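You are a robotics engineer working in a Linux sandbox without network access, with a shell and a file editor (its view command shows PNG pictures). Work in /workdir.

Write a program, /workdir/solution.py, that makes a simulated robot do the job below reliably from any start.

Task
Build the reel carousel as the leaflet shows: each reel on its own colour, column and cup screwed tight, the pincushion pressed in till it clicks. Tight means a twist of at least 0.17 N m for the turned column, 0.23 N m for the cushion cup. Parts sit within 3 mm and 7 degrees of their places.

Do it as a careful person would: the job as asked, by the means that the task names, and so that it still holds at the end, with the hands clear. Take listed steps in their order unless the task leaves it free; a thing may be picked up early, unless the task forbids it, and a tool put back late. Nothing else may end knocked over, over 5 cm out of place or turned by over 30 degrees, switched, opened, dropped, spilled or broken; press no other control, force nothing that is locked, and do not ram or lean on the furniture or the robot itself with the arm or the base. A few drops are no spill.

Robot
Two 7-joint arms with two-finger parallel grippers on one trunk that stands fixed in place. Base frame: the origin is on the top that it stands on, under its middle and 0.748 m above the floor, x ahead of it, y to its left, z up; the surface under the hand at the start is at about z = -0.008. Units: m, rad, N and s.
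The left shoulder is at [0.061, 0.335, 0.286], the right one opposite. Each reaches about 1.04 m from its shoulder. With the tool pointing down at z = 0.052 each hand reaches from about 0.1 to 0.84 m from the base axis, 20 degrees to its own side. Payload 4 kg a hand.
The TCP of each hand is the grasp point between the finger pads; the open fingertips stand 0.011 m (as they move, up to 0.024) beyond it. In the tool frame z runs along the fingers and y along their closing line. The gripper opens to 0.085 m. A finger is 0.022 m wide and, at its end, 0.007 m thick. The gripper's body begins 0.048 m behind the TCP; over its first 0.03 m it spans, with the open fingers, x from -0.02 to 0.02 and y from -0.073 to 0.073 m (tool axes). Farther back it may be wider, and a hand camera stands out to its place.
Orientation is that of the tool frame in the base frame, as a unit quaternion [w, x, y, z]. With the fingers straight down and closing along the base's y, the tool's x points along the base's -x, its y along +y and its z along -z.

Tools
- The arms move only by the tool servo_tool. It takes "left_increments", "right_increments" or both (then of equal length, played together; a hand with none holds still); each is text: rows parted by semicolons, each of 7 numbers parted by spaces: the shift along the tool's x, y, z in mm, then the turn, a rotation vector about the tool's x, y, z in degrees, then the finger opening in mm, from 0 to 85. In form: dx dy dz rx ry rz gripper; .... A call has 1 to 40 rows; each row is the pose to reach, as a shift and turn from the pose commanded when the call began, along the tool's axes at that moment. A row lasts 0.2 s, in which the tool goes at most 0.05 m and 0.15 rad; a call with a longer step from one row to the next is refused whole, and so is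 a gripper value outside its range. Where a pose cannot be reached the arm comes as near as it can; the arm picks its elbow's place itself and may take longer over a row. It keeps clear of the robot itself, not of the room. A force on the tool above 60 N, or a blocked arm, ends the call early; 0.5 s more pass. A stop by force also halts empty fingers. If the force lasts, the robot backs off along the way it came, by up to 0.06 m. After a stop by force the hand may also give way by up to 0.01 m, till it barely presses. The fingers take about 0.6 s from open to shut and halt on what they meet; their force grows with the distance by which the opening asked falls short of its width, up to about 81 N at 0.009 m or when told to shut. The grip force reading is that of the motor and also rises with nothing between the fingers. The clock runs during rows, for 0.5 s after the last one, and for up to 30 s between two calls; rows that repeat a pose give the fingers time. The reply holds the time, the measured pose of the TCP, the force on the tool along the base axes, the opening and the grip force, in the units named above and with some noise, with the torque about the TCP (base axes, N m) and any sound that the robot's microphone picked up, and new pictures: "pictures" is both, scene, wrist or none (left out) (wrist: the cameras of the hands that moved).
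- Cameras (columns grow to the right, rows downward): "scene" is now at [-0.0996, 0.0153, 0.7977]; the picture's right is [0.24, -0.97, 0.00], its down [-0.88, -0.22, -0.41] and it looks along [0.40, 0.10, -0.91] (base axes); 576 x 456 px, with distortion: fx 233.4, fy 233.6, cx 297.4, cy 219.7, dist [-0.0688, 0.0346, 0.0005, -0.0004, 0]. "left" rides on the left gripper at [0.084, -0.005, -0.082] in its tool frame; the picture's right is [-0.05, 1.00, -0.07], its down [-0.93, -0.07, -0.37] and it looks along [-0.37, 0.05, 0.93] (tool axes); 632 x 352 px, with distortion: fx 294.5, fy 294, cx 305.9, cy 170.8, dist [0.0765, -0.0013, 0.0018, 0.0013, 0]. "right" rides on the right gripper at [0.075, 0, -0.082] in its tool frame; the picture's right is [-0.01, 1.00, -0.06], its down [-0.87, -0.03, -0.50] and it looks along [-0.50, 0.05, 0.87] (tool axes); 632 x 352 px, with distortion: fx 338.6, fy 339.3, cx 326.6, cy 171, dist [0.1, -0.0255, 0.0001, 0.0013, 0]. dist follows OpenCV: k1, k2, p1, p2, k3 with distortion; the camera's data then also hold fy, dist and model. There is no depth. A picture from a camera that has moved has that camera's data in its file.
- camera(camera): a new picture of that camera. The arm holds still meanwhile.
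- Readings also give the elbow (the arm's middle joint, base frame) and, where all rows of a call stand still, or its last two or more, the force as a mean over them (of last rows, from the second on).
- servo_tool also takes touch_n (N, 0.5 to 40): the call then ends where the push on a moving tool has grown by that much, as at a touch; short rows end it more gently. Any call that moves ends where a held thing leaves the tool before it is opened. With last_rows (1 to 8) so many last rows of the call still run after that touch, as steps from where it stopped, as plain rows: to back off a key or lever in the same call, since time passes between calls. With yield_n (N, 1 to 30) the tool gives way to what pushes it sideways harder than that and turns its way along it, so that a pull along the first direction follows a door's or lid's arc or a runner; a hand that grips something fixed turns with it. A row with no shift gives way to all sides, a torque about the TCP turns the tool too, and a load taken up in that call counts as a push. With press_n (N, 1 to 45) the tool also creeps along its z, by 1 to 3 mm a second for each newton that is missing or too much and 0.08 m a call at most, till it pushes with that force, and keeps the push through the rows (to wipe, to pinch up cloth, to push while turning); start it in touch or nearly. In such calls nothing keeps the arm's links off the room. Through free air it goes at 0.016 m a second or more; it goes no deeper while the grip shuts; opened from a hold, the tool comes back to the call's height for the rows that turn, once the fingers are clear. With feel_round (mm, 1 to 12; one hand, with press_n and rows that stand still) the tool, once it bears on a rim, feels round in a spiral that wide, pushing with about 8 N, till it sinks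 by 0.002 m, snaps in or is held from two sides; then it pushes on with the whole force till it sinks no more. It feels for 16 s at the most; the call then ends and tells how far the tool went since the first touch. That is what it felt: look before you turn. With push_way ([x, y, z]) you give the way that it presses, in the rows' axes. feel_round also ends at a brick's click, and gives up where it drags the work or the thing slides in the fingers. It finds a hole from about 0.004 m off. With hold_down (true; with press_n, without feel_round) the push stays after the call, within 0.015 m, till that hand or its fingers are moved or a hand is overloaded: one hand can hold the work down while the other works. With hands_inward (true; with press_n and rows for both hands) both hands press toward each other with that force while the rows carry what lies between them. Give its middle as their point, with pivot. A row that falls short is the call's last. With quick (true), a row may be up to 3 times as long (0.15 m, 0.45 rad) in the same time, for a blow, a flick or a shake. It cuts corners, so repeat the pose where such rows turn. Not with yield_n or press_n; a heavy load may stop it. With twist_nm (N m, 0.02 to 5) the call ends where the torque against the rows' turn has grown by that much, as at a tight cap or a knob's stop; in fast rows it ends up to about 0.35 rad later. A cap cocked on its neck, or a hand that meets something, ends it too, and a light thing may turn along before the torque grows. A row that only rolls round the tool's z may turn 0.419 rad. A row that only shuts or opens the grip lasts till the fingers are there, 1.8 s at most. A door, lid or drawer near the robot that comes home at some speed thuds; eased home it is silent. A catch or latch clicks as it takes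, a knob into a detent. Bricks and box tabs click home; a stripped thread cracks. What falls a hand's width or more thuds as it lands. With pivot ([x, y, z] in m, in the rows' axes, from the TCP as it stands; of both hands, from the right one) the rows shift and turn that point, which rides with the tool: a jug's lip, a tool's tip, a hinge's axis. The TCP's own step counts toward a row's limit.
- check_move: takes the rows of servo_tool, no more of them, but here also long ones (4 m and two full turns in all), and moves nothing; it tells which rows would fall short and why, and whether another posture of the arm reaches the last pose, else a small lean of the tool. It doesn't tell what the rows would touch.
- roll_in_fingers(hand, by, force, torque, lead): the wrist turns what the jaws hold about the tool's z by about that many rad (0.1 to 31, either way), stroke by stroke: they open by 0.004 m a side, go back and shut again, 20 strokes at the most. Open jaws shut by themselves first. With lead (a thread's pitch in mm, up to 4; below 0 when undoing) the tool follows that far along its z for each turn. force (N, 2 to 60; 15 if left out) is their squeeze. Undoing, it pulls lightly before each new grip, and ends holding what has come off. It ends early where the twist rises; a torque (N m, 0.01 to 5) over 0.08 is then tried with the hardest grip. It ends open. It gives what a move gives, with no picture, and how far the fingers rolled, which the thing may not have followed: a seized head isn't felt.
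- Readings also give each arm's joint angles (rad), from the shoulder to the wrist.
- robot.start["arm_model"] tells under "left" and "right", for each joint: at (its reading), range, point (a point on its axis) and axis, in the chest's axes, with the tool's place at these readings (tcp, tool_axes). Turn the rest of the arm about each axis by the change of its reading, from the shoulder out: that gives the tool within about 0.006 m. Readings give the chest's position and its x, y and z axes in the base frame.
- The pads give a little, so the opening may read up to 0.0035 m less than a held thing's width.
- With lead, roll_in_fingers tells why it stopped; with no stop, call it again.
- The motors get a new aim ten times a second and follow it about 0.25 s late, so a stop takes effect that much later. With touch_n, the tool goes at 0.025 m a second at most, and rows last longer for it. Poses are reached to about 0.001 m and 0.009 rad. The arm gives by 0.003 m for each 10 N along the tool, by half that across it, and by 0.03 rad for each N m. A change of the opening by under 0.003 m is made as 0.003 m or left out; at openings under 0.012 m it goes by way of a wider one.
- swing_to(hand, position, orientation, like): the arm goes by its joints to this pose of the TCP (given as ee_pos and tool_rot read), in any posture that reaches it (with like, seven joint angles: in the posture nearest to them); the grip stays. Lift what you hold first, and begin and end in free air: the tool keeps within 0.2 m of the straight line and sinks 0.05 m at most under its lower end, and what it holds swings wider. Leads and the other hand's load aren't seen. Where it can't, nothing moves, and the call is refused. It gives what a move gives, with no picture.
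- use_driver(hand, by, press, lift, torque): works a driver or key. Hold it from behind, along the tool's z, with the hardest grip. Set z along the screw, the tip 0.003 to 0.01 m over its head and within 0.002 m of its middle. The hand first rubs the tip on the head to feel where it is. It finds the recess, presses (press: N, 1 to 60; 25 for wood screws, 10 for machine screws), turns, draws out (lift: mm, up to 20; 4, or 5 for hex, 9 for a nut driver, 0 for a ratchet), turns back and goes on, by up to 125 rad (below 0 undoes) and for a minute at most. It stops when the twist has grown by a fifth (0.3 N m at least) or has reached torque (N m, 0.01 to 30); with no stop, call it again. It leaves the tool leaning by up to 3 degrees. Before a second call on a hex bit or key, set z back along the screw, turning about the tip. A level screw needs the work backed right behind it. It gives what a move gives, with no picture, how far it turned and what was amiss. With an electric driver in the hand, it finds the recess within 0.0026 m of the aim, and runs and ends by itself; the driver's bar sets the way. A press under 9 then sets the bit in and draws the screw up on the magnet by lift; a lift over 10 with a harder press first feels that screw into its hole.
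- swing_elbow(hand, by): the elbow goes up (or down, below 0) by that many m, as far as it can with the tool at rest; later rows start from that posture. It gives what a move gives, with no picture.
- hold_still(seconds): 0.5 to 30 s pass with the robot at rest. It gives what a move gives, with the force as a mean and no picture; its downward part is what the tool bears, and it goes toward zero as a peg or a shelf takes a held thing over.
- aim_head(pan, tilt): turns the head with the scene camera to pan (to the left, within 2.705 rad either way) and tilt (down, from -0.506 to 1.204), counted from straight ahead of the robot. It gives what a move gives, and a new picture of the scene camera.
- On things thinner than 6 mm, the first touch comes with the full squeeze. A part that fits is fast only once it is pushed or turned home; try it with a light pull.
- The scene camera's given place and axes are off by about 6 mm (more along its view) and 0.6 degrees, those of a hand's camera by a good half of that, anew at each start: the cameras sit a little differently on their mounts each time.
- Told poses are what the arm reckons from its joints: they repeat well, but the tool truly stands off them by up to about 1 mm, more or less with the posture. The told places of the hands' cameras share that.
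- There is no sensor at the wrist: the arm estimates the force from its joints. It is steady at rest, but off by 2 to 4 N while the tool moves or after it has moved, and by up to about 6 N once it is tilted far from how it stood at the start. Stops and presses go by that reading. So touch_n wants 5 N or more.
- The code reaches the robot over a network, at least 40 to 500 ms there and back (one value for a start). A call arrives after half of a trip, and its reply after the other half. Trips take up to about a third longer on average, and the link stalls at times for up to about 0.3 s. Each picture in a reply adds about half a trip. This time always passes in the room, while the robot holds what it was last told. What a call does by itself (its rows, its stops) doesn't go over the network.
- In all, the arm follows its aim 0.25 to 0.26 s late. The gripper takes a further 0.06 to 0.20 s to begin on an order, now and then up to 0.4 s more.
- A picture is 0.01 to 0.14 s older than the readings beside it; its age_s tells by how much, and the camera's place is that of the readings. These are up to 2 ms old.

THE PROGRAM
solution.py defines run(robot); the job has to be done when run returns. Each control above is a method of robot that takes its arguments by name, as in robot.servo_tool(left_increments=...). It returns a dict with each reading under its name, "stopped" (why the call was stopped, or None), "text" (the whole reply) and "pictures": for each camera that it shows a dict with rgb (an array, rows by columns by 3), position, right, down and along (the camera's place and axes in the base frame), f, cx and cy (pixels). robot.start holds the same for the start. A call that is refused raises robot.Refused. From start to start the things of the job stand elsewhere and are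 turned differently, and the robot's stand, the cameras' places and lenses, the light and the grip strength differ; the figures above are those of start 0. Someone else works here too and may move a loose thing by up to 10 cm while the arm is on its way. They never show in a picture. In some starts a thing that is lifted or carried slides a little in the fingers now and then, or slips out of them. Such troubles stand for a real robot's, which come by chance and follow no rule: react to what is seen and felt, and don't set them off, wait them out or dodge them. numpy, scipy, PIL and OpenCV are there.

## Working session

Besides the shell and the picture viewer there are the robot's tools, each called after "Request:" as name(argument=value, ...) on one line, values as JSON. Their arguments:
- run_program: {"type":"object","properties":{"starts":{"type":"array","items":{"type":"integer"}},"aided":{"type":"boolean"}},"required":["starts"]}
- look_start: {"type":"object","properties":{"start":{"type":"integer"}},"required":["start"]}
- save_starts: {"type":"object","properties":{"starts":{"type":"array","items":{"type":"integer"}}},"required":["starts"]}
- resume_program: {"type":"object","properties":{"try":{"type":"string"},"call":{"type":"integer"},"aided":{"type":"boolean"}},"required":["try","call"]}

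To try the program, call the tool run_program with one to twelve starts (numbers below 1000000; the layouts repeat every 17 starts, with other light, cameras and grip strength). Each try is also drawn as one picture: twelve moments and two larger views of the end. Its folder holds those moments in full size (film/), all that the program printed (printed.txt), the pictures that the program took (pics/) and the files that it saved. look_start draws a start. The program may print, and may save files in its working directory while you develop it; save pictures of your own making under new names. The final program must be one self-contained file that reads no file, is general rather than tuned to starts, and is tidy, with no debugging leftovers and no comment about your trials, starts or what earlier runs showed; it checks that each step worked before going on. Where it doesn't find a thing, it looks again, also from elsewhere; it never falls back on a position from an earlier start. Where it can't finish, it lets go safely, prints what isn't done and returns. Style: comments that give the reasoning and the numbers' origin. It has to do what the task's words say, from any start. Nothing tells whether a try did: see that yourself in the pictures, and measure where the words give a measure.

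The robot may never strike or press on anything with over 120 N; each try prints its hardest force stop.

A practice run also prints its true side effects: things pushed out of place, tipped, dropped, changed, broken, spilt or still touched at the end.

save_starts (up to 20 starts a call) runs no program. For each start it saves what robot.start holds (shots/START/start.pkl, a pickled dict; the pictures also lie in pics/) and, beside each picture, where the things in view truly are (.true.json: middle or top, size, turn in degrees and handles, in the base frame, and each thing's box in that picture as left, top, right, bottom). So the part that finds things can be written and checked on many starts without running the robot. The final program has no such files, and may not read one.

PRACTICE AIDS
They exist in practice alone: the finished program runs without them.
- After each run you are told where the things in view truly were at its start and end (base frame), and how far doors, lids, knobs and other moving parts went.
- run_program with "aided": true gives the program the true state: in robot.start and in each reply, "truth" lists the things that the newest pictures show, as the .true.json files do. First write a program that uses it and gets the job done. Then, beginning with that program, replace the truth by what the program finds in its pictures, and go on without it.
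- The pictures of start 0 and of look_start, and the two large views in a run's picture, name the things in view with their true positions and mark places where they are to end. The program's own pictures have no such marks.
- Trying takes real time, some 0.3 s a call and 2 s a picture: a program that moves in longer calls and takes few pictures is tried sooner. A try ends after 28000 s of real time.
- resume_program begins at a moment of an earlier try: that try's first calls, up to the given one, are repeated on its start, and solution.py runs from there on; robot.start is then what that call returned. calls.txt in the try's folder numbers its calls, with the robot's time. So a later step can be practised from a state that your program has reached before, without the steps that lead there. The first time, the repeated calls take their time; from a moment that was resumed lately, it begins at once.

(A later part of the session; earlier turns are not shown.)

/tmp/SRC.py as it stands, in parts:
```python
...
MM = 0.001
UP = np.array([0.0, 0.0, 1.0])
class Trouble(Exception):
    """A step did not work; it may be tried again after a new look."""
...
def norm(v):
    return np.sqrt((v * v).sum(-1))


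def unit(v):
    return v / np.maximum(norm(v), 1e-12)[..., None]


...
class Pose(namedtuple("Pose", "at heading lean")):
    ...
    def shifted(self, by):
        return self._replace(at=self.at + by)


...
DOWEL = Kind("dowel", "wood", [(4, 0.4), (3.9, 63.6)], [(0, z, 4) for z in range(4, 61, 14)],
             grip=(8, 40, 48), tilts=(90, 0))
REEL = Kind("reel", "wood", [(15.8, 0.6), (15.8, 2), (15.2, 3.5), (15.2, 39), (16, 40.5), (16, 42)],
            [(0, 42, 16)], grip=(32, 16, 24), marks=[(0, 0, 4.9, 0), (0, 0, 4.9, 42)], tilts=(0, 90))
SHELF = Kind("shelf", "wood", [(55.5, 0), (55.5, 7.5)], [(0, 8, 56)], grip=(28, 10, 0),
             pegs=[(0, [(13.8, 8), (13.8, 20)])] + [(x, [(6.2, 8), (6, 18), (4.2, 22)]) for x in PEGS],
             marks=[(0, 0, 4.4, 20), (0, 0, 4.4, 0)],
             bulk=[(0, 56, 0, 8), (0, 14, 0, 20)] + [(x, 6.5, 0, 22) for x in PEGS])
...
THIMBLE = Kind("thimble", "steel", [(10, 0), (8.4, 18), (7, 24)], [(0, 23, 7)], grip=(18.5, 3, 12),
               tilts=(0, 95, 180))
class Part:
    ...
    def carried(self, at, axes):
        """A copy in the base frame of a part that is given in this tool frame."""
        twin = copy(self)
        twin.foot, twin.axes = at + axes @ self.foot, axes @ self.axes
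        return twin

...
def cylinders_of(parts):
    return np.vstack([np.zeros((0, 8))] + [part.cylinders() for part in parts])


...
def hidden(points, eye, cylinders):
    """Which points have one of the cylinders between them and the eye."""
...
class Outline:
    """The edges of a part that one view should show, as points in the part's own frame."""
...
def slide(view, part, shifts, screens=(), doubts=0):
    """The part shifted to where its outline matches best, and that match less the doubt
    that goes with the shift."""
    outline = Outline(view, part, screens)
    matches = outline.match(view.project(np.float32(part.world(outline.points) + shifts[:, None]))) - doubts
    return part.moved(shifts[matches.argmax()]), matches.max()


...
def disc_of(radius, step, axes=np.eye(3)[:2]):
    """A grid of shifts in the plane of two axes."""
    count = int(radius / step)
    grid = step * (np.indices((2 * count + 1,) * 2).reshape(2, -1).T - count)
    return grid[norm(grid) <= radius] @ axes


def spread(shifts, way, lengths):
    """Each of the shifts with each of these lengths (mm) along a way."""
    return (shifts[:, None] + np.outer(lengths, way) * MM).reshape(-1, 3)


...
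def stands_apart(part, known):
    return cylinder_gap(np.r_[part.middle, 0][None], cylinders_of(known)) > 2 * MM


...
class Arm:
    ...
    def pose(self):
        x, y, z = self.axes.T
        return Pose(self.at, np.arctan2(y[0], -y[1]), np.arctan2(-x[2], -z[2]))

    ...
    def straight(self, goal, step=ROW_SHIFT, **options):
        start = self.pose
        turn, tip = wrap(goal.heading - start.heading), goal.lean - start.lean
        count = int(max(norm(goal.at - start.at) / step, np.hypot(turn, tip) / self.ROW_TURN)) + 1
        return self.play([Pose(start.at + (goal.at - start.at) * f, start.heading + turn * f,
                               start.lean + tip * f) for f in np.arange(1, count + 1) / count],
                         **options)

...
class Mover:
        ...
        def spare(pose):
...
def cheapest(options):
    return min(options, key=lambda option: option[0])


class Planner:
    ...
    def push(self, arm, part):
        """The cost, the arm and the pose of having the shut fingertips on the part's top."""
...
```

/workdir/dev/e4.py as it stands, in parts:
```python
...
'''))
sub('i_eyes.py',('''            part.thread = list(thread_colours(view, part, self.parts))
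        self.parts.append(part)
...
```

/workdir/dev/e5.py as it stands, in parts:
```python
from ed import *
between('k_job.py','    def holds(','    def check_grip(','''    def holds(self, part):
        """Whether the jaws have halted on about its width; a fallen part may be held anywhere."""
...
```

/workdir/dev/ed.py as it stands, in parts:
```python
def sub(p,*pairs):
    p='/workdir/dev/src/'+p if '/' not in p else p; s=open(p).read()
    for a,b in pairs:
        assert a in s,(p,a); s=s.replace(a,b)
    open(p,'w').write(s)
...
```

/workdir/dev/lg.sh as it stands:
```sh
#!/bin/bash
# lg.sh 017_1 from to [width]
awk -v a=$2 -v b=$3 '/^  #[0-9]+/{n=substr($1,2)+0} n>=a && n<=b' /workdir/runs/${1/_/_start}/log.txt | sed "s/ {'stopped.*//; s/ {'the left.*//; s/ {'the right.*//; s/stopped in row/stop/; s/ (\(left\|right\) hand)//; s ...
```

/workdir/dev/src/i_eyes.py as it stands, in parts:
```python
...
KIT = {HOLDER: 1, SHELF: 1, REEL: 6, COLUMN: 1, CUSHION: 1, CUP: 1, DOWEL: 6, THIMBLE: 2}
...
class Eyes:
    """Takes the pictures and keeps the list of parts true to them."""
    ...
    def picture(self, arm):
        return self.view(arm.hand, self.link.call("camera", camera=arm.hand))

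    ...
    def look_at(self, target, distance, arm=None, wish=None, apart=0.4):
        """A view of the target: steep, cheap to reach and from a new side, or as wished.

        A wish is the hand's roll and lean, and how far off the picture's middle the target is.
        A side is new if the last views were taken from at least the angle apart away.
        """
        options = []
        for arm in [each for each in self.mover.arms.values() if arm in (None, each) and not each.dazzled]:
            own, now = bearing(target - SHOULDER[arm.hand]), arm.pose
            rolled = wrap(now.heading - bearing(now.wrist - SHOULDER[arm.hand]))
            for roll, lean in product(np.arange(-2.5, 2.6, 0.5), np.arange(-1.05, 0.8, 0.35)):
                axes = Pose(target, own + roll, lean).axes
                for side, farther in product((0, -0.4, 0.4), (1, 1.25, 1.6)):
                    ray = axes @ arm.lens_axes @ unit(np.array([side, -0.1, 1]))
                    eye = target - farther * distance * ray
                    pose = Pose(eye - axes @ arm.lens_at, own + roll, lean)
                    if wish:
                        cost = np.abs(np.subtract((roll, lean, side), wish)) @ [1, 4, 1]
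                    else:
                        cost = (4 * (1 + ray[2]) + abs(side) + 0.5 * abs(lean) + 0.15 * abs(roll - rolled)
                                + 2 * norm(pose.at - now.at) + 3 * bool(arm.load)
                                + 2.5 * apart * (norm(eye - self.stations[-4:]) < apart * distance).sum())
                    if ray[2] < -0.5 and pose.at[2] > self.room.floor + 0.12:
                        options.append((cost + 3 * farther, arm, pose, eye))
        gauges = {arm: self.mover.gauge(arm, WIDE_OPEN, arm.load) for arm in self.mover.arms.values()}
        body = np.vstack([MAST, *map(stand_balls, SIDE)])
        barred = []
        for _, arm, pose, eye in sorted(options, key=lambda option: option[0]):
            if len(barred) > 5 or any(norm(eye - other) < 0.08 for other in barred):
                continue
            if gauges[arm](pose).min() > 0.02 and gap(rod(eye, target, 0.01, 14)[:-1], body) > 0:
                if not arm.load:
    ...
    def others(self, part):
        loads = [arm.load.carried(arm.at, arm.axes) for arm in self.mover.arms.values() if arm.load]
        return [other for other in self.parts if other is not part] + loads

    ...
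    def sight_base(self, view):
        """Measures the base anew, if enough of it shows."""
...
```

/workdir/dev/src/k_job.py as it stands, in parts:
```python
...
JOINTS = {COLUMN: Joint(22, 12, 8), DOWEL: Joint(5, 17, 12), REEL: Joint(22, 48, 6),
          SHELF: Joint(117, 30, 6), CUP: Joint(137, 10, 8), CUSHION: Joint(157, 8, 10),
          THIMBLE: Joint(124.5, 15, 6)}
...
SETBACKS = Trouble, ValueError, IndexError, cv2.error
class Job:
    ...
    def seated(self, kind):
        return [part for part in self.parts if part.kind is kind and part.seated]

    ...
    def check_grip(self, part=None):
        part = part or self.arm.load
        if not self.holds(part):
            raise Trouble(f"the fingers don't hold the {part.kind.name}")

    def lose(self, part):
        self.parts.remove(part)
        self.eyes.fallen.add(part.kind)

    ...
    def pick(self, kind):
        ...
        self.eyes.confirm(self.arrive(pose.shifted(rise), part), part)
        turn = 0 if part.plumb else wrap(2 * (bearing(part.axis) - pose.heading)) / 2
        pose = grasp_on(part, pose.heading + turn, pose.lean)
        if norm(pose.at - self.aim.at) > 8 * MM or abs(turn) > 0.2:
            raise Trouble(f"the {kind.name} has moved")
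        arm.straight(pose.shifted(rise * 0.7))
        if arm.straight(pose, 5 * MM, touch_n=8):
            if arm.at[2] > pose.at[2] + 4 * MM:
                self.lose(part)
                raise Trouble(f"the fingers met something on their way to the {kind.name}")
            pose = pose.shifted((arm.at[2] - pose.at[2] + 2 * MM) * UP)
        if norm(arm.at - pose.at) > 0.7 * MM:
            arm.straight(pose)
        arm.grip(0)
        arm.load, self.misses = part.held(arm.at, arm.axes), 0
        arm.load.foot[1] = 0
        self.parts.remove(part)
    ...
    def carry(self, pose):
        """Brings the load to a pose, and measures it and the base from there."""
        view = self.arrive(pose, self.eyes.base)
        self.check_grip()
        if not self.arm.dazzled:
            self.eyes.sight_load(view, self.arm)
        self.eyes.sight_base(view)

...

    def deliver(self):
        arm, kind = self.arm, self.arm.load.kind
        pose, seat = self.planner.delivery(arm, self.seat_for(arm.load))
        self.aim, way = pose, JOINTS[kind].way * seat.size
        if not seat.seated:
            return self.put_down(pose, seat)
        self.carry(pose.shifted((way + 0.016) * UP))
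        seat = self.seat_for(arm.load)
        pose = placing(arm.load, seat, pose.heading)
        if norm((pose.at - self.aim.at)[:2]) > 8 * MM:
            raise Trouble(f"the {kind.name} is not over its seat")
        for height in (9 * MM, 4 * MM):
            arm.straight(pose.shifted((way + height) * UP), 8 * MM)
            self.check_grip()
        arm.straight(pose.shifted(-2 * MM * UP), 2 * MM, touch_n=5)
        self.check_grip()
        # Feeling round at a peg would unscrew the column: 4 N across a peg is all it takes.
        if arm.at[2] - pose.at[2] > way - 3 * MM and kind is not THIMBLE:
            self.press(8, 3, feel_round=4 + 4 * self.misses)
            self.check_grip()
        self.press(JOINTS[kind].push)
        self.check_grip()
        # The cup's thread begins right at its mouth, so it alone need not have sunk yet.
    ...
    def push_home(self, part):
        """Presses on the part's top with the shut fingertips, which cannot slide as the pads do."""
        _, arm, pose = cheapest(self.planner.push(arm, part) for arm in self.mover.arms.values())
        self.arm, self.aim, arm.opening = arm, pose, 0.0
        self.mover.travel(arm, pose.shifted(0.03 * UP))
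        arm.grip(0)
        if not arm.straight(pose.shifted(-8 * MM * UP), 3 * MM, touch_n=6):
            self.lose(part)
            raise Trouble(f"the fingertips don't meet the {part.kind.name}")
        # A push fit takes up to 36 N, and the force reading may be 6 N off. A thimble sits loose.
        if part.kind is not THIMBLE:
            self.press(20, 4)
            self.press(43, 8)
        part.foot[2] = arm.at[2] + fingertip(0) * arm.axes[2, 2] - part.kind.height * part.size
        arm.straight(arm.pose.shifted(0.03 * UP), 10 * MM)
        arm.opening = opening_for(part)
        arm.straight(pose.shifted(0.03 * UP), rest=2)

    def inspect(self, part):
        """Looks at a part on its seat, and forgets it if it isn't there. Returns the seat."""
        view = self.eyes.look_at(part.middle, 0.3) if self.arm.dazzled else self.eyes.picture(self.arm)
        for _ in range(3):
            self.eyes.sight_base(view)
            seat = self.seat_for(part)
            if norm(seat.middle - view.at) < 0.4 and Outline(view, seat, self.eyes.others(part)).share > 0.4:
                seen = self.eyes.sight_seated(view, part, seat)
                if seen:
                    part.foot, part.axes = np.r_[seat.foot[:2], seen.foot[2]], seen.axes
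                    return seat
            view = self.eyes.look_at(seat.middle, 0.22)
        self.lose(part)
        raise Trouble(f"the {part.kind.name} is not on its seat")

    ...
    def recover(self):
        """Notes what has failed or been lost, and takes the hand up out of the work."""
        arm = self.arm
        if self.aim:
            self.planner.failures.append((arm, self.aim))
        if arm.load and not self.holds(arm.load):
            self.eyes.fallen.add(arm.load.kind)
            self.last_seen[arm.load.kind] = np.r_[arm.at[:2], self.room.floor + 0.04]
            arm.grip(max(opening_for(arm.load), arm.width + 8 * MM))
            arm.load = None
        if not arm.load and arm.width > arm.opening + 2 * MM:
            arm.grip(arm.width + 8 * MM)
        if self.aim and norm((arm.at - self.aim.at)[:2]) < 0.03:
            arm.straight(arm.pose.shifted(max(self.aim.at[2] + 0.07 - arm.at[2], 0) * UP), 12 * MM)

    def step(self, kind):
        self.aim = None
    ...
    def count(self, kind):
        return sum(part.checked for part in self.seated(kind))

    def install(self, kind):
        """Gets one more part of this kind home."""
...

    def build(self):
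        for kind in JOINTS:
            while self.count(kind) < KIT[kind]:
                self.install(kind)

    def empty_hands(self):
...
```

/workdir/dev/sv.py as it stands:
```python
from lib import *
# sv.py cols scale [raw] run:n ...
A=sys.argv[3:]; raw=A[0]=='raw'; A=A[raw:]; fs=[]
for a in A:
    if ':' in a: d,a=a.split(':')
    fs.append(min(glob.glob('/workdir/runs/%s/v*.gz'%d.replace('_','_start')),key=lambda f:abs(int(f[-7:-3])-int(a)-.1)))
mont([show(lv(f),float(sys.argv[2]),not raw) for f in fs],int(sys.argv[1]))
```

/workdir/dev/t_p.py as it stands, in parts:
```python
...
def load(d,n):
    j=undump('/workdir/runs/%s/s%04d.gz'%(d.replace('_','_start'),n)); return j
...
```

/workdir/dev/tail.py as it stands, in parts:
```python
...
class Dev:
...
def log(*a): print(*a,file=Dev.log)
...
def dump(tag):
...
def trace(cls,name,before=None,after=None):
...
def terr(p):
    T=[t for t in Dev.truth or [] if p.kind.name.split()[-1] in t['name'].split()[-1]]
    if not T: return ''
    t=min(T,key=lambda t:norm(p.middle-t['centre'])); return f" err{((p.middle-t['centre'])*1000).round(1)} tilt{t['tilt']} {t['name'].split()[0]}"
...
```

```bash
cd /workdir; grep -n -E "^  (base|find_base)|TROUBLE|^== " runs/035_start233/log.txt | awk '{s=$0; if ($0 ~ /base \[/) { match($0,/\[[^]]*\]/); split(substr($0,RSTART+1,RLENGTH-2),a," "); if (a[1]^2+a[2]^2>9) {print prev; print s} } else if ($0 ~ /TROUBLE/) print s; else prev=s }' | cut -c1-170; echo; grep -n -E "shelf|find_base" runs/035_start224/log.txt | cut -c1-170 | tail -12; cat dev/sum.py | head -60
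```

```text
367:== finish #291 t689 dowel[273. -25.  29.]
369:  base [-0.8 -8.7  0. ] dyaw0.010 yaw15.0 share0.74 m0.91  err[0.2 0.1 0.6] tilt0 carousel
611:== finish #453 t1050 cup[288.  26. 142.]
613:  base [-2.4 -9.8  0. ] dyaw-0.024 yaw13.7 share0.33 m0.93  err[0.9 0.5 0.6] tilt0 carousel

66:  notice + ['shelf[547. 232.   9.] err[ 0.3 -1.2  0.8] tilt0 thimble'] - [] cpu0.3
268:  find_base [ 1.1 -0.5  0. ] dyaw-0.041 red-106 [-106.0] cpu2.5
596:== pick #431 t825 shelf
597:  grasp shelf[547. 232.   9.] left h1.31 l0.00 cpu0.2
624:== finish #453 t867 shelf[ 370. -118.  135.]
627:  seated shelf felt [0.2 0.5 0.2] ('seen', [0.1, -0.8, 0.1], 'yaw-0.044', 'share0.92 m0.75')  err[ 0.1  0.3 -0.1] tilt0 thimble 
710:  find_base [ 0.5 -0.4  0. ] dyaw0.001 red-106 [-106.0] cpu1.1
713:  seated shelf felt [0. 0. 0.] ('seen', [0.7, -0.6, -0.8], 'yaw-0.048', 'share0.63 m0.67')  err[ 0.3  0.3 -0.1] tilt0 thimble 
import sys,glob,re
import numpy as np
pat=sys.argv[1]; what=sys.argv[2] if len(sys.argv)>2 else 't'
for d in sorted(glob.glob(f'/workdir/runs/{pat}*'),key=lambda d:(d.split('_')[0],int(d.split('start')[1]))):
    L=open(d+'/log.txt').read().split('\n'); out=[]; n=0; kind=''
    for i,l in enumerate(L):
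        m=re.match(r'  #(\d+)',l)
        if m: n=m[1]
        if l.startswith('== pick'): kind=l.split()[-1]
        if 't' in what and (l.startswith('!!') or 'Error' in l): out.append(l.replace('!! TROUBLE ',''))
        if 'w' in what and l.startswith('   twist'): out.append(l[9:])
        if 'w' in what and l.startswith('== finish') and ('cup' in l or 'column' in l): out.append('\n   '+l.split()[2]+kind)
        if 'f' in what and 'feel_round' in l: out.append(f'feel#{n} {kind}')
        if 's' in what and re.search(r"sound|click|thud",l): out.append(f'#{n} {kind} '+l[l.rfind("{'"):][:70])
        if 'd' in what and l.startswith('== put_down'): out.append(f'down#{n} {kind}')
        if 'p' in what and l.startswith('   pushed'): out.append(f'{kind}'+l[9:40])
        if l.startswith('== END'): out.append(l[3:])
    print(d.split('/')[-1],(' ' if what=='w' else ' | ').join(out))
```

```bash
cd /workdir; dev/lg.sh 035_233 281 296 170; echo ...; dev/lg.sh 035_233 443 456 170; echo ...; dev/lg.sh 035_224 437 455 170
```

```text
  #281 t653 r n5  [186.2 437.7 113. ] h-1.32 l0.40 F [-0.5, -0.4, 0.2] w7.5/0 g58 e0.01 L0.48 q1.1,0.2,-0.4 
== deliver #281 t653
  #282 t659 r n25  [239.1 -40.9 153.9] h-0.88 l0.34 F [0.2, -0.2, 1.7] w7.5/0 g58 e0.01 L0.45 q0.3,0.2,-0.6 
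  #283 t660 r n3  [276.9 -19.5  96.4] h-0.78 l0.40 F [-1.1, 0.0, 0.3] w7.5/0 g57 e0.01 L0.38 q0.5,0.1,-0.7 
  #284 picture right
  load d [-0.7  0.   0.3] foot [19.5  0.  62.4] tilt0.000 share0.51 m0.61 m0 0.53  err[ 0.4  0.  -0.9] tilt0 reel cpu0.0
  base [-0.1  0.1  0. ] dyaw0.000 yaw14.4 share0.70 m0.95  err[-0.  -0.2  0.6] tilt0 carousel
  #285 t662 r n1  [278.3 -20.3  89.4] h-0.79 l0.40 F [-1.0, -0.2, 0.3] w7.5/0 g58 e0.01 L0.37 q0.5,0.1,-0.7 
  #286 t664 r n1  [278.  -19.8  84.7] h-0.79 l0.40 F [0.7, 0.1, 1.1] w7.5/0 g58 e0.01 L0.37 q0.6,0.1,-0.7 
  #287 t666 r n12 {'touch_n': 5} [278.3 -19.3  77.6] h-0.79 l0.40 F [1.1, 0.0, 0.2] w7.5/0 g58 e0.01 L0.36 q0.6,0.1,-0.7 stop 6: TOUCH
  #288 t684 r n3 {'press_n': 8, 'feel_round': 4} [277.3 -29.9  63.4] h-0.78 l0.40 F [4.3, -0.4, 10.0] w7.5/0 g58 e0.00 L0.35 q0.6,0.1,-0.8 the right tool went since the f
  #289 t686 r n6 {'press_n': 12} [277.  -29.7  63.3] h-0.78 l0.40 F [4.3, -1.1, 12.5] w7.5/0 g58 e0.00 L0.35 q0.6,0.1,-0.8 
  #290 t687 r n1  [272.3 -30.8  63.3] h-0.77 l0.40 F [-0.9, -0.1, -0.3] w20.4/20 g0 e0.00 L0.35 q0.6,0.1,-0.7 
  #291 t689 r n5  [272.1 -31.2 111.8] h-0.77 l0.40 F [-0.5, -0.2, 0.3] w20.4/20 g0 e0.01 L0.39 q0.5,0.1,-0.6 
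== finish #291 t689 dowel[273. -25.  29.]
  #292 picture right
  base [-0.8 -8.7  0. ] dyaw0.010 yaw15.0 share0.74 m0.91  err[0.2 0.1 0.6] tilt0 carousel
  seated dowel felt [-0.4 -9.3 -0.8] ('seen', [-0.9, 0.9, -0.8], 'yaw-0.001', 'share0.71 m0.61')  err[-0.3  0.6 -1.3] tilt0 reel 
  #293 t693 r n8  [274.4 -24.  113.6] h-0.78 l0.00 F [0.0, -0.7, 0.0] w0.0/0 g43 e0.05 L0.49 q0.5,0.4,-0.3 
  #294 t694 r n1  [274.3 -23.9 113.7] h-0.78 l0.00 F [0.0, -0.6, 0.1] w0.0/0 g43 e0.05 L0.49 q0.4,0.4,-0.3 
  #295 t697 r n13 {'touch_n': 6} [273.9 -23.7  85.4] h-0.77 l0.00 F [0.0, -0.2, 1.3] w0.0/0 g43 e0.05 L0.47 q0.5,0.4,-0.3 stop 12: TOUCH
  #296 t699 r n4 {'press_n': 20} [274.2 -23.2  84.6] h-0.77 l0.00 F [-1.6, -1.5, 19.8] w0.0/0 g48 e0.05 L0.47 q0.5,0.4,-0.3 
...
  #443 t1014 r n5  [391.7 -88.5  71.6] h0.26 l-0.00 F [0.6, 0.1, 0.9] w40.5/0 g57 e0.07 L0.40 q0.6,0.5,-0.4 
== deliver #443 t1014
  #444 t1021 r n26  [289.4  37.  181.5] h2.72 l0.00 F [-0.4, -0.7, 0.6] w40.5/0 g57 e0.01 L0.44 q0.4,-0.0,0.0 
  #445 picture right
  load d [-0.1  0.   0. ] foot [-0.5  0.  29.6] tilt-0.000 share0.65 m0.68 m0 0.67  cpu0.0
  base [ 0.1 -0.   0. ] dyaw0.002 yaw15.1 share0.30 m0.89  err[0.3 0.2 0.6] tilt0 carousel
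  #446 t1023 r n1  [289.4  36.8 174.6] h2.71 l0.00 F [-0.4, -0.2, 0.8] w40.5/0 g57 e0.01 L0.44 q0.4,-0.0,0.0 
  #447 t1024 r n1  [289.9  37.3 169.6] h2.71 l0.00 F [0.3, 0.8, 0.0] w40.5/0 g57 e0.01 L0.44 q0.4,-0.0,0.0 
  #448 t1026 r n8 {'touch_n': 5} [289.7  37.5 163.3] h2.71 l-0.00 F [0.2, 0.2, 0.3] w40.5/0 g57 e0.01 L0.44 q0.5,-0.0,0.0 stop 6: TOUCH
  #449 t1040 r n3 {'press_n': 8, 'feel_round': 4} [286.7  27.6 159.4] h2.69 l0.00 F [0.2, -0.2, 11.2] w40.5/0 g57 e0.01 L0.43 q0.4,-0.1,0.0 the right tool went since the 
  #450 t1043 r n6 {'press_n': 8} [286.7  27.5 159.4] h2.69 l-0.00 F [0.6, 0.4, 7.4] w40.5/0 g57 e0.01 L0.43 q0.4,-0.1,0.0 
  #451 t1046 r n9  [288.2  26.1 158.6] h-0.81 l0.00 F [3.8, 0.0, 6.4] w40.5/0 g57 e0.27 L0.61 q0.9,1.5,-0.9 
  #452 t1048 r n1  [285.7  25.5 157.1] h-0.81 l0.00 F [0.6, -0.4, 0.0] w52.8/53 g0 e0.27 L0.61 q0.9,1.5,-0.9 
  #453 t1050 r n5  [285.7  25.1 205.5] h-0.81 l0.00 F [-0.1, 0.0, 1.3] w52.8/53 g0 e0.26 L0.63 q0.8,1.5,-0.8 
== finish #453 t1050 cup[288.  26. 142.]
  #454 picture right
  base [-2.4 -9.8  0. ] dyaw-0.024 yaw13.7 share0.33 m0.93  err[0.9 0.5 0.6] tilt0 carousel
  seated cup felt [ -2.7 -10.7   2.7] ('seen', [0.3, -0.9, 2.6], 'yaw-0.003', 'share1.00 m0.85')  
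  #455 swing_to {'hand': 'right', 'like': [1.6473257262098575, 0.7036477155559481, 1.15425, 1.7666692477988724, -0.6207716810191524, 1.3149703242726583, -1.18402530612114
  #456 swing_to {'hand': 'right', 'like': [1.432651452419715, 0.5922954311118962, 0.7695, 1.7603384955977446, -0.4145433620383048, 1.2179406485453168, -1.3940506122422893
...
  #437 picture left
  confirm [-0.2  2.   0. ] m0.68  err[0.1 0.9 0.8] tilt0 thimble
  #438 t838 l n1  [547.5 234.1  68.4] h1.31 l0.00 F [-2.1, 0.0, -0.7] w42.9/42 g0 e0.16 L0.27 q0.9,0.9,-0.8 
  #439 t840 l n8 {'touch_n': 8} [546.9 233.5  31.1] h1.31 l0.00 F [-1.5, 0.4, -0.5] w42.9/42 g0 e0.15 L0.26 q0.9,0.8,-0.8 
  #440 t842 l n1  [547.  233.3  31.5] h1.31 l-0.00 F [-0.9, 0.2, 0.4] w29.6/0 g50 e0.15 L0.26 q0.9,0.8,-0.8 
  #441 t844 l n5  [546.6 233.3  85.9] h1.31 l-0.00 F [-0.3, -0.1, -1.8] w29.6/0 g50 e0.16 L0.28 q0.8,0.9,-0.7 
== deliver #441 t844
  #442 t847 l n8  [463.6 240.5 331.3] h0.59 l0.03 F [-0.6, -1.3, -0.3] w29.6/0 g50 e0.08 L0.22 q0.3,0.9,-0.3 
  #443 t849 l n8  [444.2 144.7 303.7] h-0.48 l0.12 F [-0.2, -0.9, -0.8] w29.6/0 g50 e0.06 L0.24 q0.4,0.6,-0.2 
  #444 t852 l n10  [454.2  43.  269.1] h-1.82 l0.23 F [-0.8, -1.2, -1.8] w29.6/0 g50 e0.04 L0.29 q0.5,0.3,0.0 
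  #445 t854 l n11  [408.1 -91.8 226.3] h-2.45 l0.16 F [-0.3, 0.6, -1.9] w29.6/0 g49 e0.01 L0.33 q0.6,0.1,0.1 
  #446 t856 l n4  [ 368.9 -118.   205.2] h-2.11 l0.00 F [0.3, -0.8, -1.5] w29.6/0 g49 e0.01 L0.33 q0.6,0.1,-0.1 
  #447 picture left
  load d [0.8 0.  0.7] foot [ 1.3  0.  35.2] tilt-0.000 share0.63 m0.52 m0 0.32  err[ 0.2 -0.1 -0.2] tilt3 thimble cpu0.0
  base [ 1.  -0.4  0. ] dyaw0.001 yaw13.4 share0.28 m0.84  err[ 0.9 -0.9  0.3] tilt0 carousel
  #448 t857 l n1  [ 370.2 -118.2  198.8] h-2.09 l-0.00 F [-0.1, -1.6, -2.6] w29.6/0 g50 e0.01 L0.33 q0.6,0.1,-0.1 
  #449 t858 l n1  [ 370.7 -117.1  195.6] h-2.09 l-0.01 F [0.3, -0.7, -1.0] w29.6/0 g49 e0.01 L0.33 q0.6,0.1,-0.1 
  #450 t862 l n20 {'touch_n': 5} [ 370.7 -117.3  158.5] h-2.09 l0.00 F [-0.3, -0.6, 0.7] w29.6/0 g50 e0.02 L0.34 q0.7,0.2,-0.1 stop 20: TOUCH
  #451 t864 l n6 {'press_n': 6} [ 370.8 -117.4  158.5] h-2.09 l0.00 F [-1.6, 0.3, 5.2] w29.6/0 g49 e0.02 L0.34 q0.7,0.2,-0.1 
  #452 t865 l n1  [ 370.3 -118.1  156.9] h-2.09 l-0.00 F [-0.8, -0.3, 0.3] w42.4/42 g0 e0.02 L0.34 q0.7,0.1,-0.1 
  #453 t867 l n5  [ 370.8 -117.9  210.6] h-2.09 l-0.00 F [-0.7, -2.3, -0.7] w42.4/42 g0 e0.01 L0.33 q0.6,0.1,-0.1 
== finish #453 t867 shelf[ 370. -118.  135.]
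  #454 picture left
  base [0.2 0.2 0. ] dyaw0.000 yaw13.4 share0.26 m0.82  err[ 1.1 -0.7  0.3] tilt0 carousel
  seated shelf felt [0.2 0.5 0.2] ('seen', [0.1, -0.8, 0.1], 'yaw-0.044', 'share0.92 m0.75')  err[ 0.1  0.3 -0.1] tilt0 thimble 
== pick #454 t867 cup
  grasp cup[ 247. -282.   11.] left h4.19 l-0.00 cpu0.2
  #455 t870 l n10  [ 246.3 -281.5   80.1] h-2.09 l-0.00 F [-1.6, -1.0, -1.1] w57.6/57 g0 e0.01 L0.43 q1.0,0.1,-0.1 
```

```bash
cd /workdir; cp -r dev/src dev/src_035; cat dev/ed.py; cat dev/x9.py | head -60; cat dev/x11.py; tail -5 runs/035_start226/log.txt | cut -c1-150; ls runs/035_start226/s0*.gz | tail -8; tail -3 runs/035_start226/calls.txt | cut -c1-150
```

```text
def sub(p,*pairs):
    p='/workdir/dev/src/'+p if '/' not in p else p; s=open(p).read()
    for a,b in pairs:
        assert a in s,(p,a); s=s.replace(a,b)
    open(p,'w').write(s)
def between(p,a,b,new):
    p='/workdir/dev/src/'+p if '/' not in p else p; s=open(p).read()
    i=s.index(a); j=s.index(b,i+1) if b else len(s)
    open(p,'w').write(s[:i]+new+s[j:])
# chaos: drops at random moments
_rows=Arm.rows
class Ch: rng=None; load=None; left=None; n=0
def rows(self,rows,**o):
    if Ch.rng is None: Ch.rng=np.random.default_rng(int(self.link.robot.start['pictures']['left']['rgb'].sum())+CHAOS_SEED) if 'left' in self.link.robot.start.get('pictures',{}) else np.random.default_rng(1)
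    if self.load is not Ch.load:
        Ch.load=self.load; Ch.left=None
        if self.load and Ch.rng.random()<{DOWEL:.15,REEL:.15}.get(self.load.kind,.4): Ch.left=int(Ch.rng.integers(2,26))
    if Ch.left is not None and self.load and self.opening==0 and not o:
        if Ch.left<len(rows):
            k=Ch.left; Ch.left=None; w=self.width*1000+7; rows=list(rows[:k+2])+[rows[min(k+1,len(rows)-1)]]
            text=";".join(" ".join(f"{v:.3f}" for v in (*np.divide(r[:3],MM),*np.degrees(r[3:]),w if i>=k else 0)) for i,r in enumerate(rows))
            self.link.call('servo_tool',**{f'{self.hand}_increments':text}); r=_rows(self,[np.zeros(6)]); log('!! CHAOS #%d'%Dev.n,self.load.kind.name)
            return dict(r,stopped='the held thing left the tool')
        Ch.left-=len(rows)
    return _rows(self,rows,**o)
Arm.rows=rows
CHAOS_SEED=1
def experiment(j):
    a=j.arm; a.opening=0.056; rng=np.random.default_rng(1); home=a.pose
    def tr():
        r=j.link.robot.camera(camera='scene')
        return {t['name'][:5]:(np.array(t['centre'])*1000,t['yaw'],t['tilt']) for t in r['truth'] if 'cotton' in t['name'] or 'carousel' in t['name']}
    last=tr(); out=[]
    for k in range(N):
        if MODE=='soft':
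            for w in (50,47,44,41,36): a.grip(w*MM)
        a.grip(0); now=tr(); db=now['carou'][1]-last['carou'][1]
        s=' '.join('%s%+.0f%s'%(n[:2],(now[n][1]-last[n][1]-db+180)%360-180,'OUT' if now[n][2]>5 else '') for n in now if n in last and n!='carou' and (abs((now[n][1]-last[n][1]-db+180)%360-180)>1.5 or now[n][2]>5+last[n][2]))
        out.append('%.1f%s'%(norm(now['carou'][0]-last['carou'][0]),s and ':'+s)); last=now
        a.grip(0.056); a.straight(home.shifted(level(rng.random()*7)*2*MM))
    print(*out,file=sys.__stdout__); log(*out)
N=40; MODE='hard'
  base [-0.1  0.1  0. ] dyaw0.000 yaw-7.1 share0.29 m0.92  err[0.9 0.6 0.2] tilt0 carousel
  seated thimble felt [0.5 0.  0. ] ('seen', [0.9, 0.1, 0.2], 'yaw-0.000', 'share0.75 m0.76')  err[0.9 1.  0.5] tilt0 steel 
  #682 t1114 r n20  [ 156.9 -697.   458.5] h-1.31 l0.00 F [2.1, -2.4, 0.8] Mz 0.07 w31.6/32 g0 e0.06 L0.43 q0.2,1.0,-0.2 
The carousel is built.
== END #682 t1114 cpu93
runs/035_start226/s0630.gz
runs/035_start226/s0638.gz
runs/035_start226/s0648.gz
runs/035_start226/s0658.gz
runs/035_start226/s0659.gz
runs/035_start226/s0671.gz
runs/035_start226/s0680.gz
runs/035_start226/s0682.gz
680 1109.6 s servo_tool
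681 1109.7 s camera
682 1114.4 s servo_tool
```

```bash
cd /workdir/dev; cat > e1.py <<'EOF'
from ed import *
sub('i_eyes.py',
('''        options = []
        for arm in [each for''','''        options = []
        screens = cylinders_of(part for part in self.parts if norm((part.foot - target)[:2]) > 0.02)
        for arm in [each for'''),
('''                        options.append((cost + 3 * farther, arm, pose, eye))''',
 '''                        blind = hidden(target[None], eye, screens)[0]
                        options.append((cost + 3 * farther + 4 * blind, arm, pose, eye))'''))
sub('k_job.py',
('''        view = self.eyes.look_at(part.middle, 0.3) if self.arm.dazzled else self.eyes.picture(self.arm)
        for _ in range(3):
            self.eyes.sight_base(view)''','''        for distance in (0.3 if self.arm.dazzled else None, 0.22, 0.22):
            view = self.eyes.look_at(part.middle, distance) if distance else self.eyes.picture(self.arm)
            self.eyes.sight_base(view)'''),
('''            view = self.eyes.look_at(seat.middle, 0.22)
        self.lose(part)''','''        self.lose(part)'''),
('''        self.carry(pose.shifted((way + 0.016) * UP))
''','''        aside = self.aside(seat)
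        self.carry(pose.shifted((way + 0.016) * UP + aside))
'''),
('''            arm.straight(pose.shifted((way + height) * UP), 8 * MM)
            self.check_grip()
''','''            arm.straight(pose.shifted((way + height) * UP + aside), 8 * MM)
            self.check_grip()
        if aside.any():
            for share in (0.7, 0):
                arm.straight(pose.shifted((way + 2 * MM) * UP + share * aside), 3 * MM, touch_n=5)
'''),
('''    def deliver(self):
''','''    def aside(self, part):
        """Once the shelf is on, a reel has to pass under it sideways, with 3 mm to spare."""
        under = part.kind is REEL and bool(self.seated(SHELF))
        return 0.025 * under * unit((part.foot - self.eyes.base.foot) * [1, 1, 0])

    def deliver(self):
'''),
('''        if self.aim and norm((arm.at - self.aim.at)[:2]) < 0.03:
''','''        if self.aim and norm((arm.at - self.aim.at)[:2]) < 0.03:
            if arm.load and self.aside(arm.load).any():
                arm.straight(arm.pose.shifted(self.aside(arm.load.carried(arm.at, arm.axes)) + 3 * MM * UP), 3 * MM)
'''),
('''        _, arm, pose = cheapest(self.planner.push(arm, part) for arm in self.mover.arms.values())
''','''        cost, arm, pose = cheapest(self.planner.push(arm, part) for arm in self.mover.arms.values())
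        if cost == np.inf:
            raise Trouble(f"there is no room to press the {part.kind.name}")
'''),
('''    def build(self):
        for kind in JOINTS:
            while self.count(kind) < KIT[kind]:
                self.install(kind)
''','''    def assemble(self):
        for kind in JOINTS:
            while self.count(kind) < KIT[kind]:
                self.install(kind)

    def review(self):
        """Looks again at the parts that sit loose: later work, or someone else, may have upset one."""
        for part in self.seated(THIMBLE) + self.seated(REEL) + self.seated(DOWEL):
            if part.kind is not DOWEL or stands_apart(part, self.seated(REEL)):
                self.arm = self.eyes.arm
                with suppress(*SETBACKS):
                    part.foot = self.inspect(part).foot

    def build(self):
        self.assemble()
        self.review()
        self.assemble()
'''))
EOF
python3 e1.py; cd ..; cat >> dev/tail.py <<'EOF'
_ss=Eyes.sight_seated
def ss(self,view,part,seat):
    sc=self.others(part); sh=spread(disc_of(0.002, MM), UP, range(-2, 30)); a,m=slide(view,seat,sh,sc,0.12*(sh[:,2]>2.5*MM))
    log('   presence',part.kind.name,'m%.2f dz%.0f share%.2f'%(m,(a.foot-seat.foot)[2]*1000,Outline(view,seat,sc).share),terr(seat)); return _ss(self,view,part,seat)
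Eyes.sight_seated=ss
trace(Job,'review',lambda s:(log(f"== review #{Dev.n} t{s.link.readings['clock']:.0f}"),dump(f's{Dev.n:04d}')))
EOF
dev/mk.sh runs/035_start226/s0682.gz
```

```text
(no output)
```

Request:
resume_program(try="035_start226", call=682, aided=true)

```text
start 226: the program ran to its end; ended at 1154 s after 35 calls; force stops 0; side effects: none; picture: runs/042_start226/film.png
truly, at the start (base frame, m): carousel base middle [0.337, -0.203, 0.016], turned -90.0 degrees; reel dowel middle [0.269, 0.177, 0.038], turned 25.0 degrees; reel dowel middle [0.259, 0.136, 0.038], turned -35.0 degrees; blue cotton reel middle [0.358, -0.368, 0.02], turned 100.0 degrees; reel dowel middle [0.249, 0.095, 0.038], turned -55.0 degrees; green cotton reel middle [0.186, -0.129, 0.02], turned 45.0 degrees; reel dowel middle [0.239, 0.053, 0.038], turned -20.0 degrees; white cotton reel middle [0.231, -0.392, 0.02], turned -89.0 degrees; reel dowel middle [0.229, 0.012, 0.038], turned -124.0 degrees; purple cotton reel middle [0.062, -0.52, 0.02], turned 112.0 degrees; reel dowel middle [0.219, -0.029, 0.038], turned 84.0 degrees; black cotton reel middle [0.159, -0.194, 0.02], turned -75.0 degrees; thimble shelf middle [0.367, 0.003, 0.009], turned 18.0 degrees; steel thimble middle [0.075, -0.243, 0.01], turned -147.0 degrees; steel thimble middle [0.358, -0.566, 0.01], turned -65.0 degrees; turned column middle [0.45, 0.214, 0.016], turned 91.0 degrees
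truly, at the end (base frame, m): carousel base middle [0.338, -0.203, 0.016], turned -127.0 degrees; reel dowel middle [0.365, -0.267, 0.038], turned 68.0 degrees; red cotton reel middle [0.295, -0.258, 0.043], turned -81.0 degrees; reel dowel middle [0.296, -0.258, 0.038], turned -156.0 degrees; blue cotton reel middle [0.365, -0.267, 0.043], turned 100.0 degrees; reel dowel middle [0.268, -0.194, 0.038], turned -11.0 degrees; green cotton reel middle [0.408, -0.212, 0.043], turned 131.0 degrees; reel dowel middle [0.31, -0.138, 0.038], turned -55.0 degrees; white cotton reel middle [0.274, -0.032, 0.014], turned -45.0 degrees; reel dowel middle [0.265, -0.041, 0.013], turned -45.0 degrees; purple cotton reel middle [0.311, -0.137, 0.043], turned -83.0 degrees; reel dowel middle [0.408, -0.211, 0.038], turned 69.0 degrees; black cotton reel middle [0.268, -0.193, 0.043], turned -32.0 degrees; thimble shelf middle [0.339, -0.203, 0.134], turned 53.0 degrees; steel thimble middle [0.311, -0.239, 0.143], turned 48.0 degrees; steel thimble middle [0.365, -0.168, 0.143], turned -20.0 degrees
```

```bash
cd /workdir; dev/lg.sh 042_226 0 9999 150 | grep -v -E "^  #[0-9]+ t|swing_to"
```

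```text
== review #682 t1115
  #683 picture right
  base [ 0.3 -1.4  0. ] dyaw-0.002 yaw-7.1 share0.24 m0.88  err[ 1.1 -0.8  0.2] tilt0 carousel
  #687 picture left
  base [-0.3 -0.6  0. ] dyaw-0.000 yaw-7.2 share0.20 m0.84  err[ 0.8 -1.3  0.2] tilt0 carousel
   presence thimble m0.95 dz2 share0.40  err[ 0.7 -0.6  0.5] tilt0 steel
  seated thimble felt [0. 0. 0.] ('seen', [0.0, -0.3, 2.1], 'yaw-0.000', 'share1.00 m0.90')  err[ 0.7 -0.6  0.5] tilt0 steel 
  #688 picture left
  base [-0.1  0.1  0. ] dyaw0.001 yaw-7.1 share0.20 m0.85  err[ 0.7 -1.2  0.2] tilt0 carousel
   presence thimble m0.68 dz0 share0.70  err[ 0.7 -0.9  0.5] tilt0 steel
  seated thimble felt [0. 0. 0.] ('seen', [0.9, 0.7, -0.7], 'yaw0.000', 'share0.70 m0.71')  err[ 0.7 -0.9  0.5] tilt0 steel 
  #689 picture left
  base [ 0.  -0.1  0. ] dyaw-0.001 yaw-7.1 share0.20 m0.85  err[ 0.7 -1.3  0.2] tilt0 carousel
  #691 picture left
  base [0.  0.9 0. ] dyaw-0.002 yaw-7.2 share0.48 m0.91  err[ 0.8 -0.4  0.2] tilt0 carousel
   presence reel m0.83 dz2 share0.97  err[ 0.8 -0.9  0.7] tilt0 blue
  seated reel felt [-0.  0.  0.] ('seen', [0.6, -1.0, 2.1], 'yaw0.001', 'share0.97 m0.84')  err[ 0.8 -0.9  0.7] tilt0 blue (array([-0.  ,  0.31, -0.79
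  #692 picture left
  base [-0. -0.  0.] dyaw-0.000 yaw-7.3 share0.48 m0.90  err[ 0.7 -0.4  0.2] tilt0 carousel
  #695 picture left
  base [ 0.1 -0.8  0. ] dyaw0.003 yaw-7.1 share0.25 m0.87  err[ 0.8 -1.2  0.2] tilt0 carousel
   presence reel m0.86 dz-1 share0.87  err[ 1.5 -2.6  0.7] tilt0 black
  seated reel felt [ 0. -0.  0.] ('seen', [-0.7, 1.2, -1.0], 'yaw-0.000', 'share0.81 m0.88')  err[ 1.5 -2.6  0.7] tilt0 black (array([ 0.12,  0.04, -0
  #696 picture left
  base [-0.1 -0.1  0. ] dyaw-0.000 yaw-7.1 share0.25 m0.86  err[ 0.7 -1.3  0.2] tilt0 carousel
  #699 picture left
  base [0.1 1.  0. ] dyaw-0.002 yaw-7.2 share0.29 m0.91  err[ 0.9 -0.3  0.2] tilt0 carousel
   presence reel m0.94 dz2 share0.94  err[-26.9  64.4   0.7] tilt0 green
  seated reel felt [-0. -0.  0.] ('seen', [1.2, -0.4, 2.3], 'yaw-0.001', 'share0.93 m0.92')  err[-26.9  64.4   0.7] tilt0 green (array([ 0.14, -0.06, 
  #700 picture left
  base [ 0.1 -0.1  0. ] dyaw0.001 yaw-7.2 share0.29 m0.90  err[ 0.9 -0.3  0.2] tilt0 carousel
  #703 picture left
  base [-0.3 -0.3  0. ] dyaw0.001 yaw-7.1 share0.43 m0.91  err[ 0.6 -0.7  0.2] tilt0 carousel
   presence reel m0.82 dz0 share0.97  err[ 1.5 -1.4  0.7] tilt0 red
  seated reel felt [0. 0. 0.] ('seen', [-1.0, 0.8, 0.3], 'yaw-0.002', 'share0.94 m0.82')  err[ 1.5 -1.4  0.7] tilt0 red (array([ 0.75,  0.09, -0.6 ], 
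  #704 picture left
  base [-0.  0.  0.] dyaw-0.000 yaw-7.1 share0.43 m0.92  err[ 0.6 -0.7  0.2] tilt0 carousel
  #711 picture left
  base [0.3 0.1 0. ] dyaw0.002 yaw-7.0 share0.44 m0.92  err[ 0.9 -0.6  0.2] tilt0 carousel
   presence reel m0.79 dz2 share0.97  err[ 0.6 -2.2  0.7] tilt0 purple
  seated reel felt [0. 0. 0.] ('seen', [0.3, 1.9, 1.7], 'yaw0.001', 'share0.96 m0.80')  err[ 0.6 -2.2  0.7] tilt0 purple (array([ 0.29,  0.33, -0.56],
  #712 picture left
  base [-0. -0.  0.] dyaw-0.001 yaw-7.0 share0.44 m0.93  err[ 0.9 -0.6  0.2] tilt0 carousel
   presence reel m0.72 dz-1 share0.48  err[ 0.3 -0.1  0.7] tilt0 green
  seated reel felt [-0.  0.  0.] ('seen', [0.9, -1.1, -0.6], 'yaw-0.000', 'share0.48 m0.72')  err[ 0.3 -0.1  0.7] tilt0 green (array([-0.08, -0.32, -0
The carousel is built.
== END #717 t1154 cpu3
```

```bash
cd /workdir/dev; python3 sv.py 2 1.2 raw 042_226:699 042_226:695 042_226:691 042_226:711
```

```text
(no output)
```

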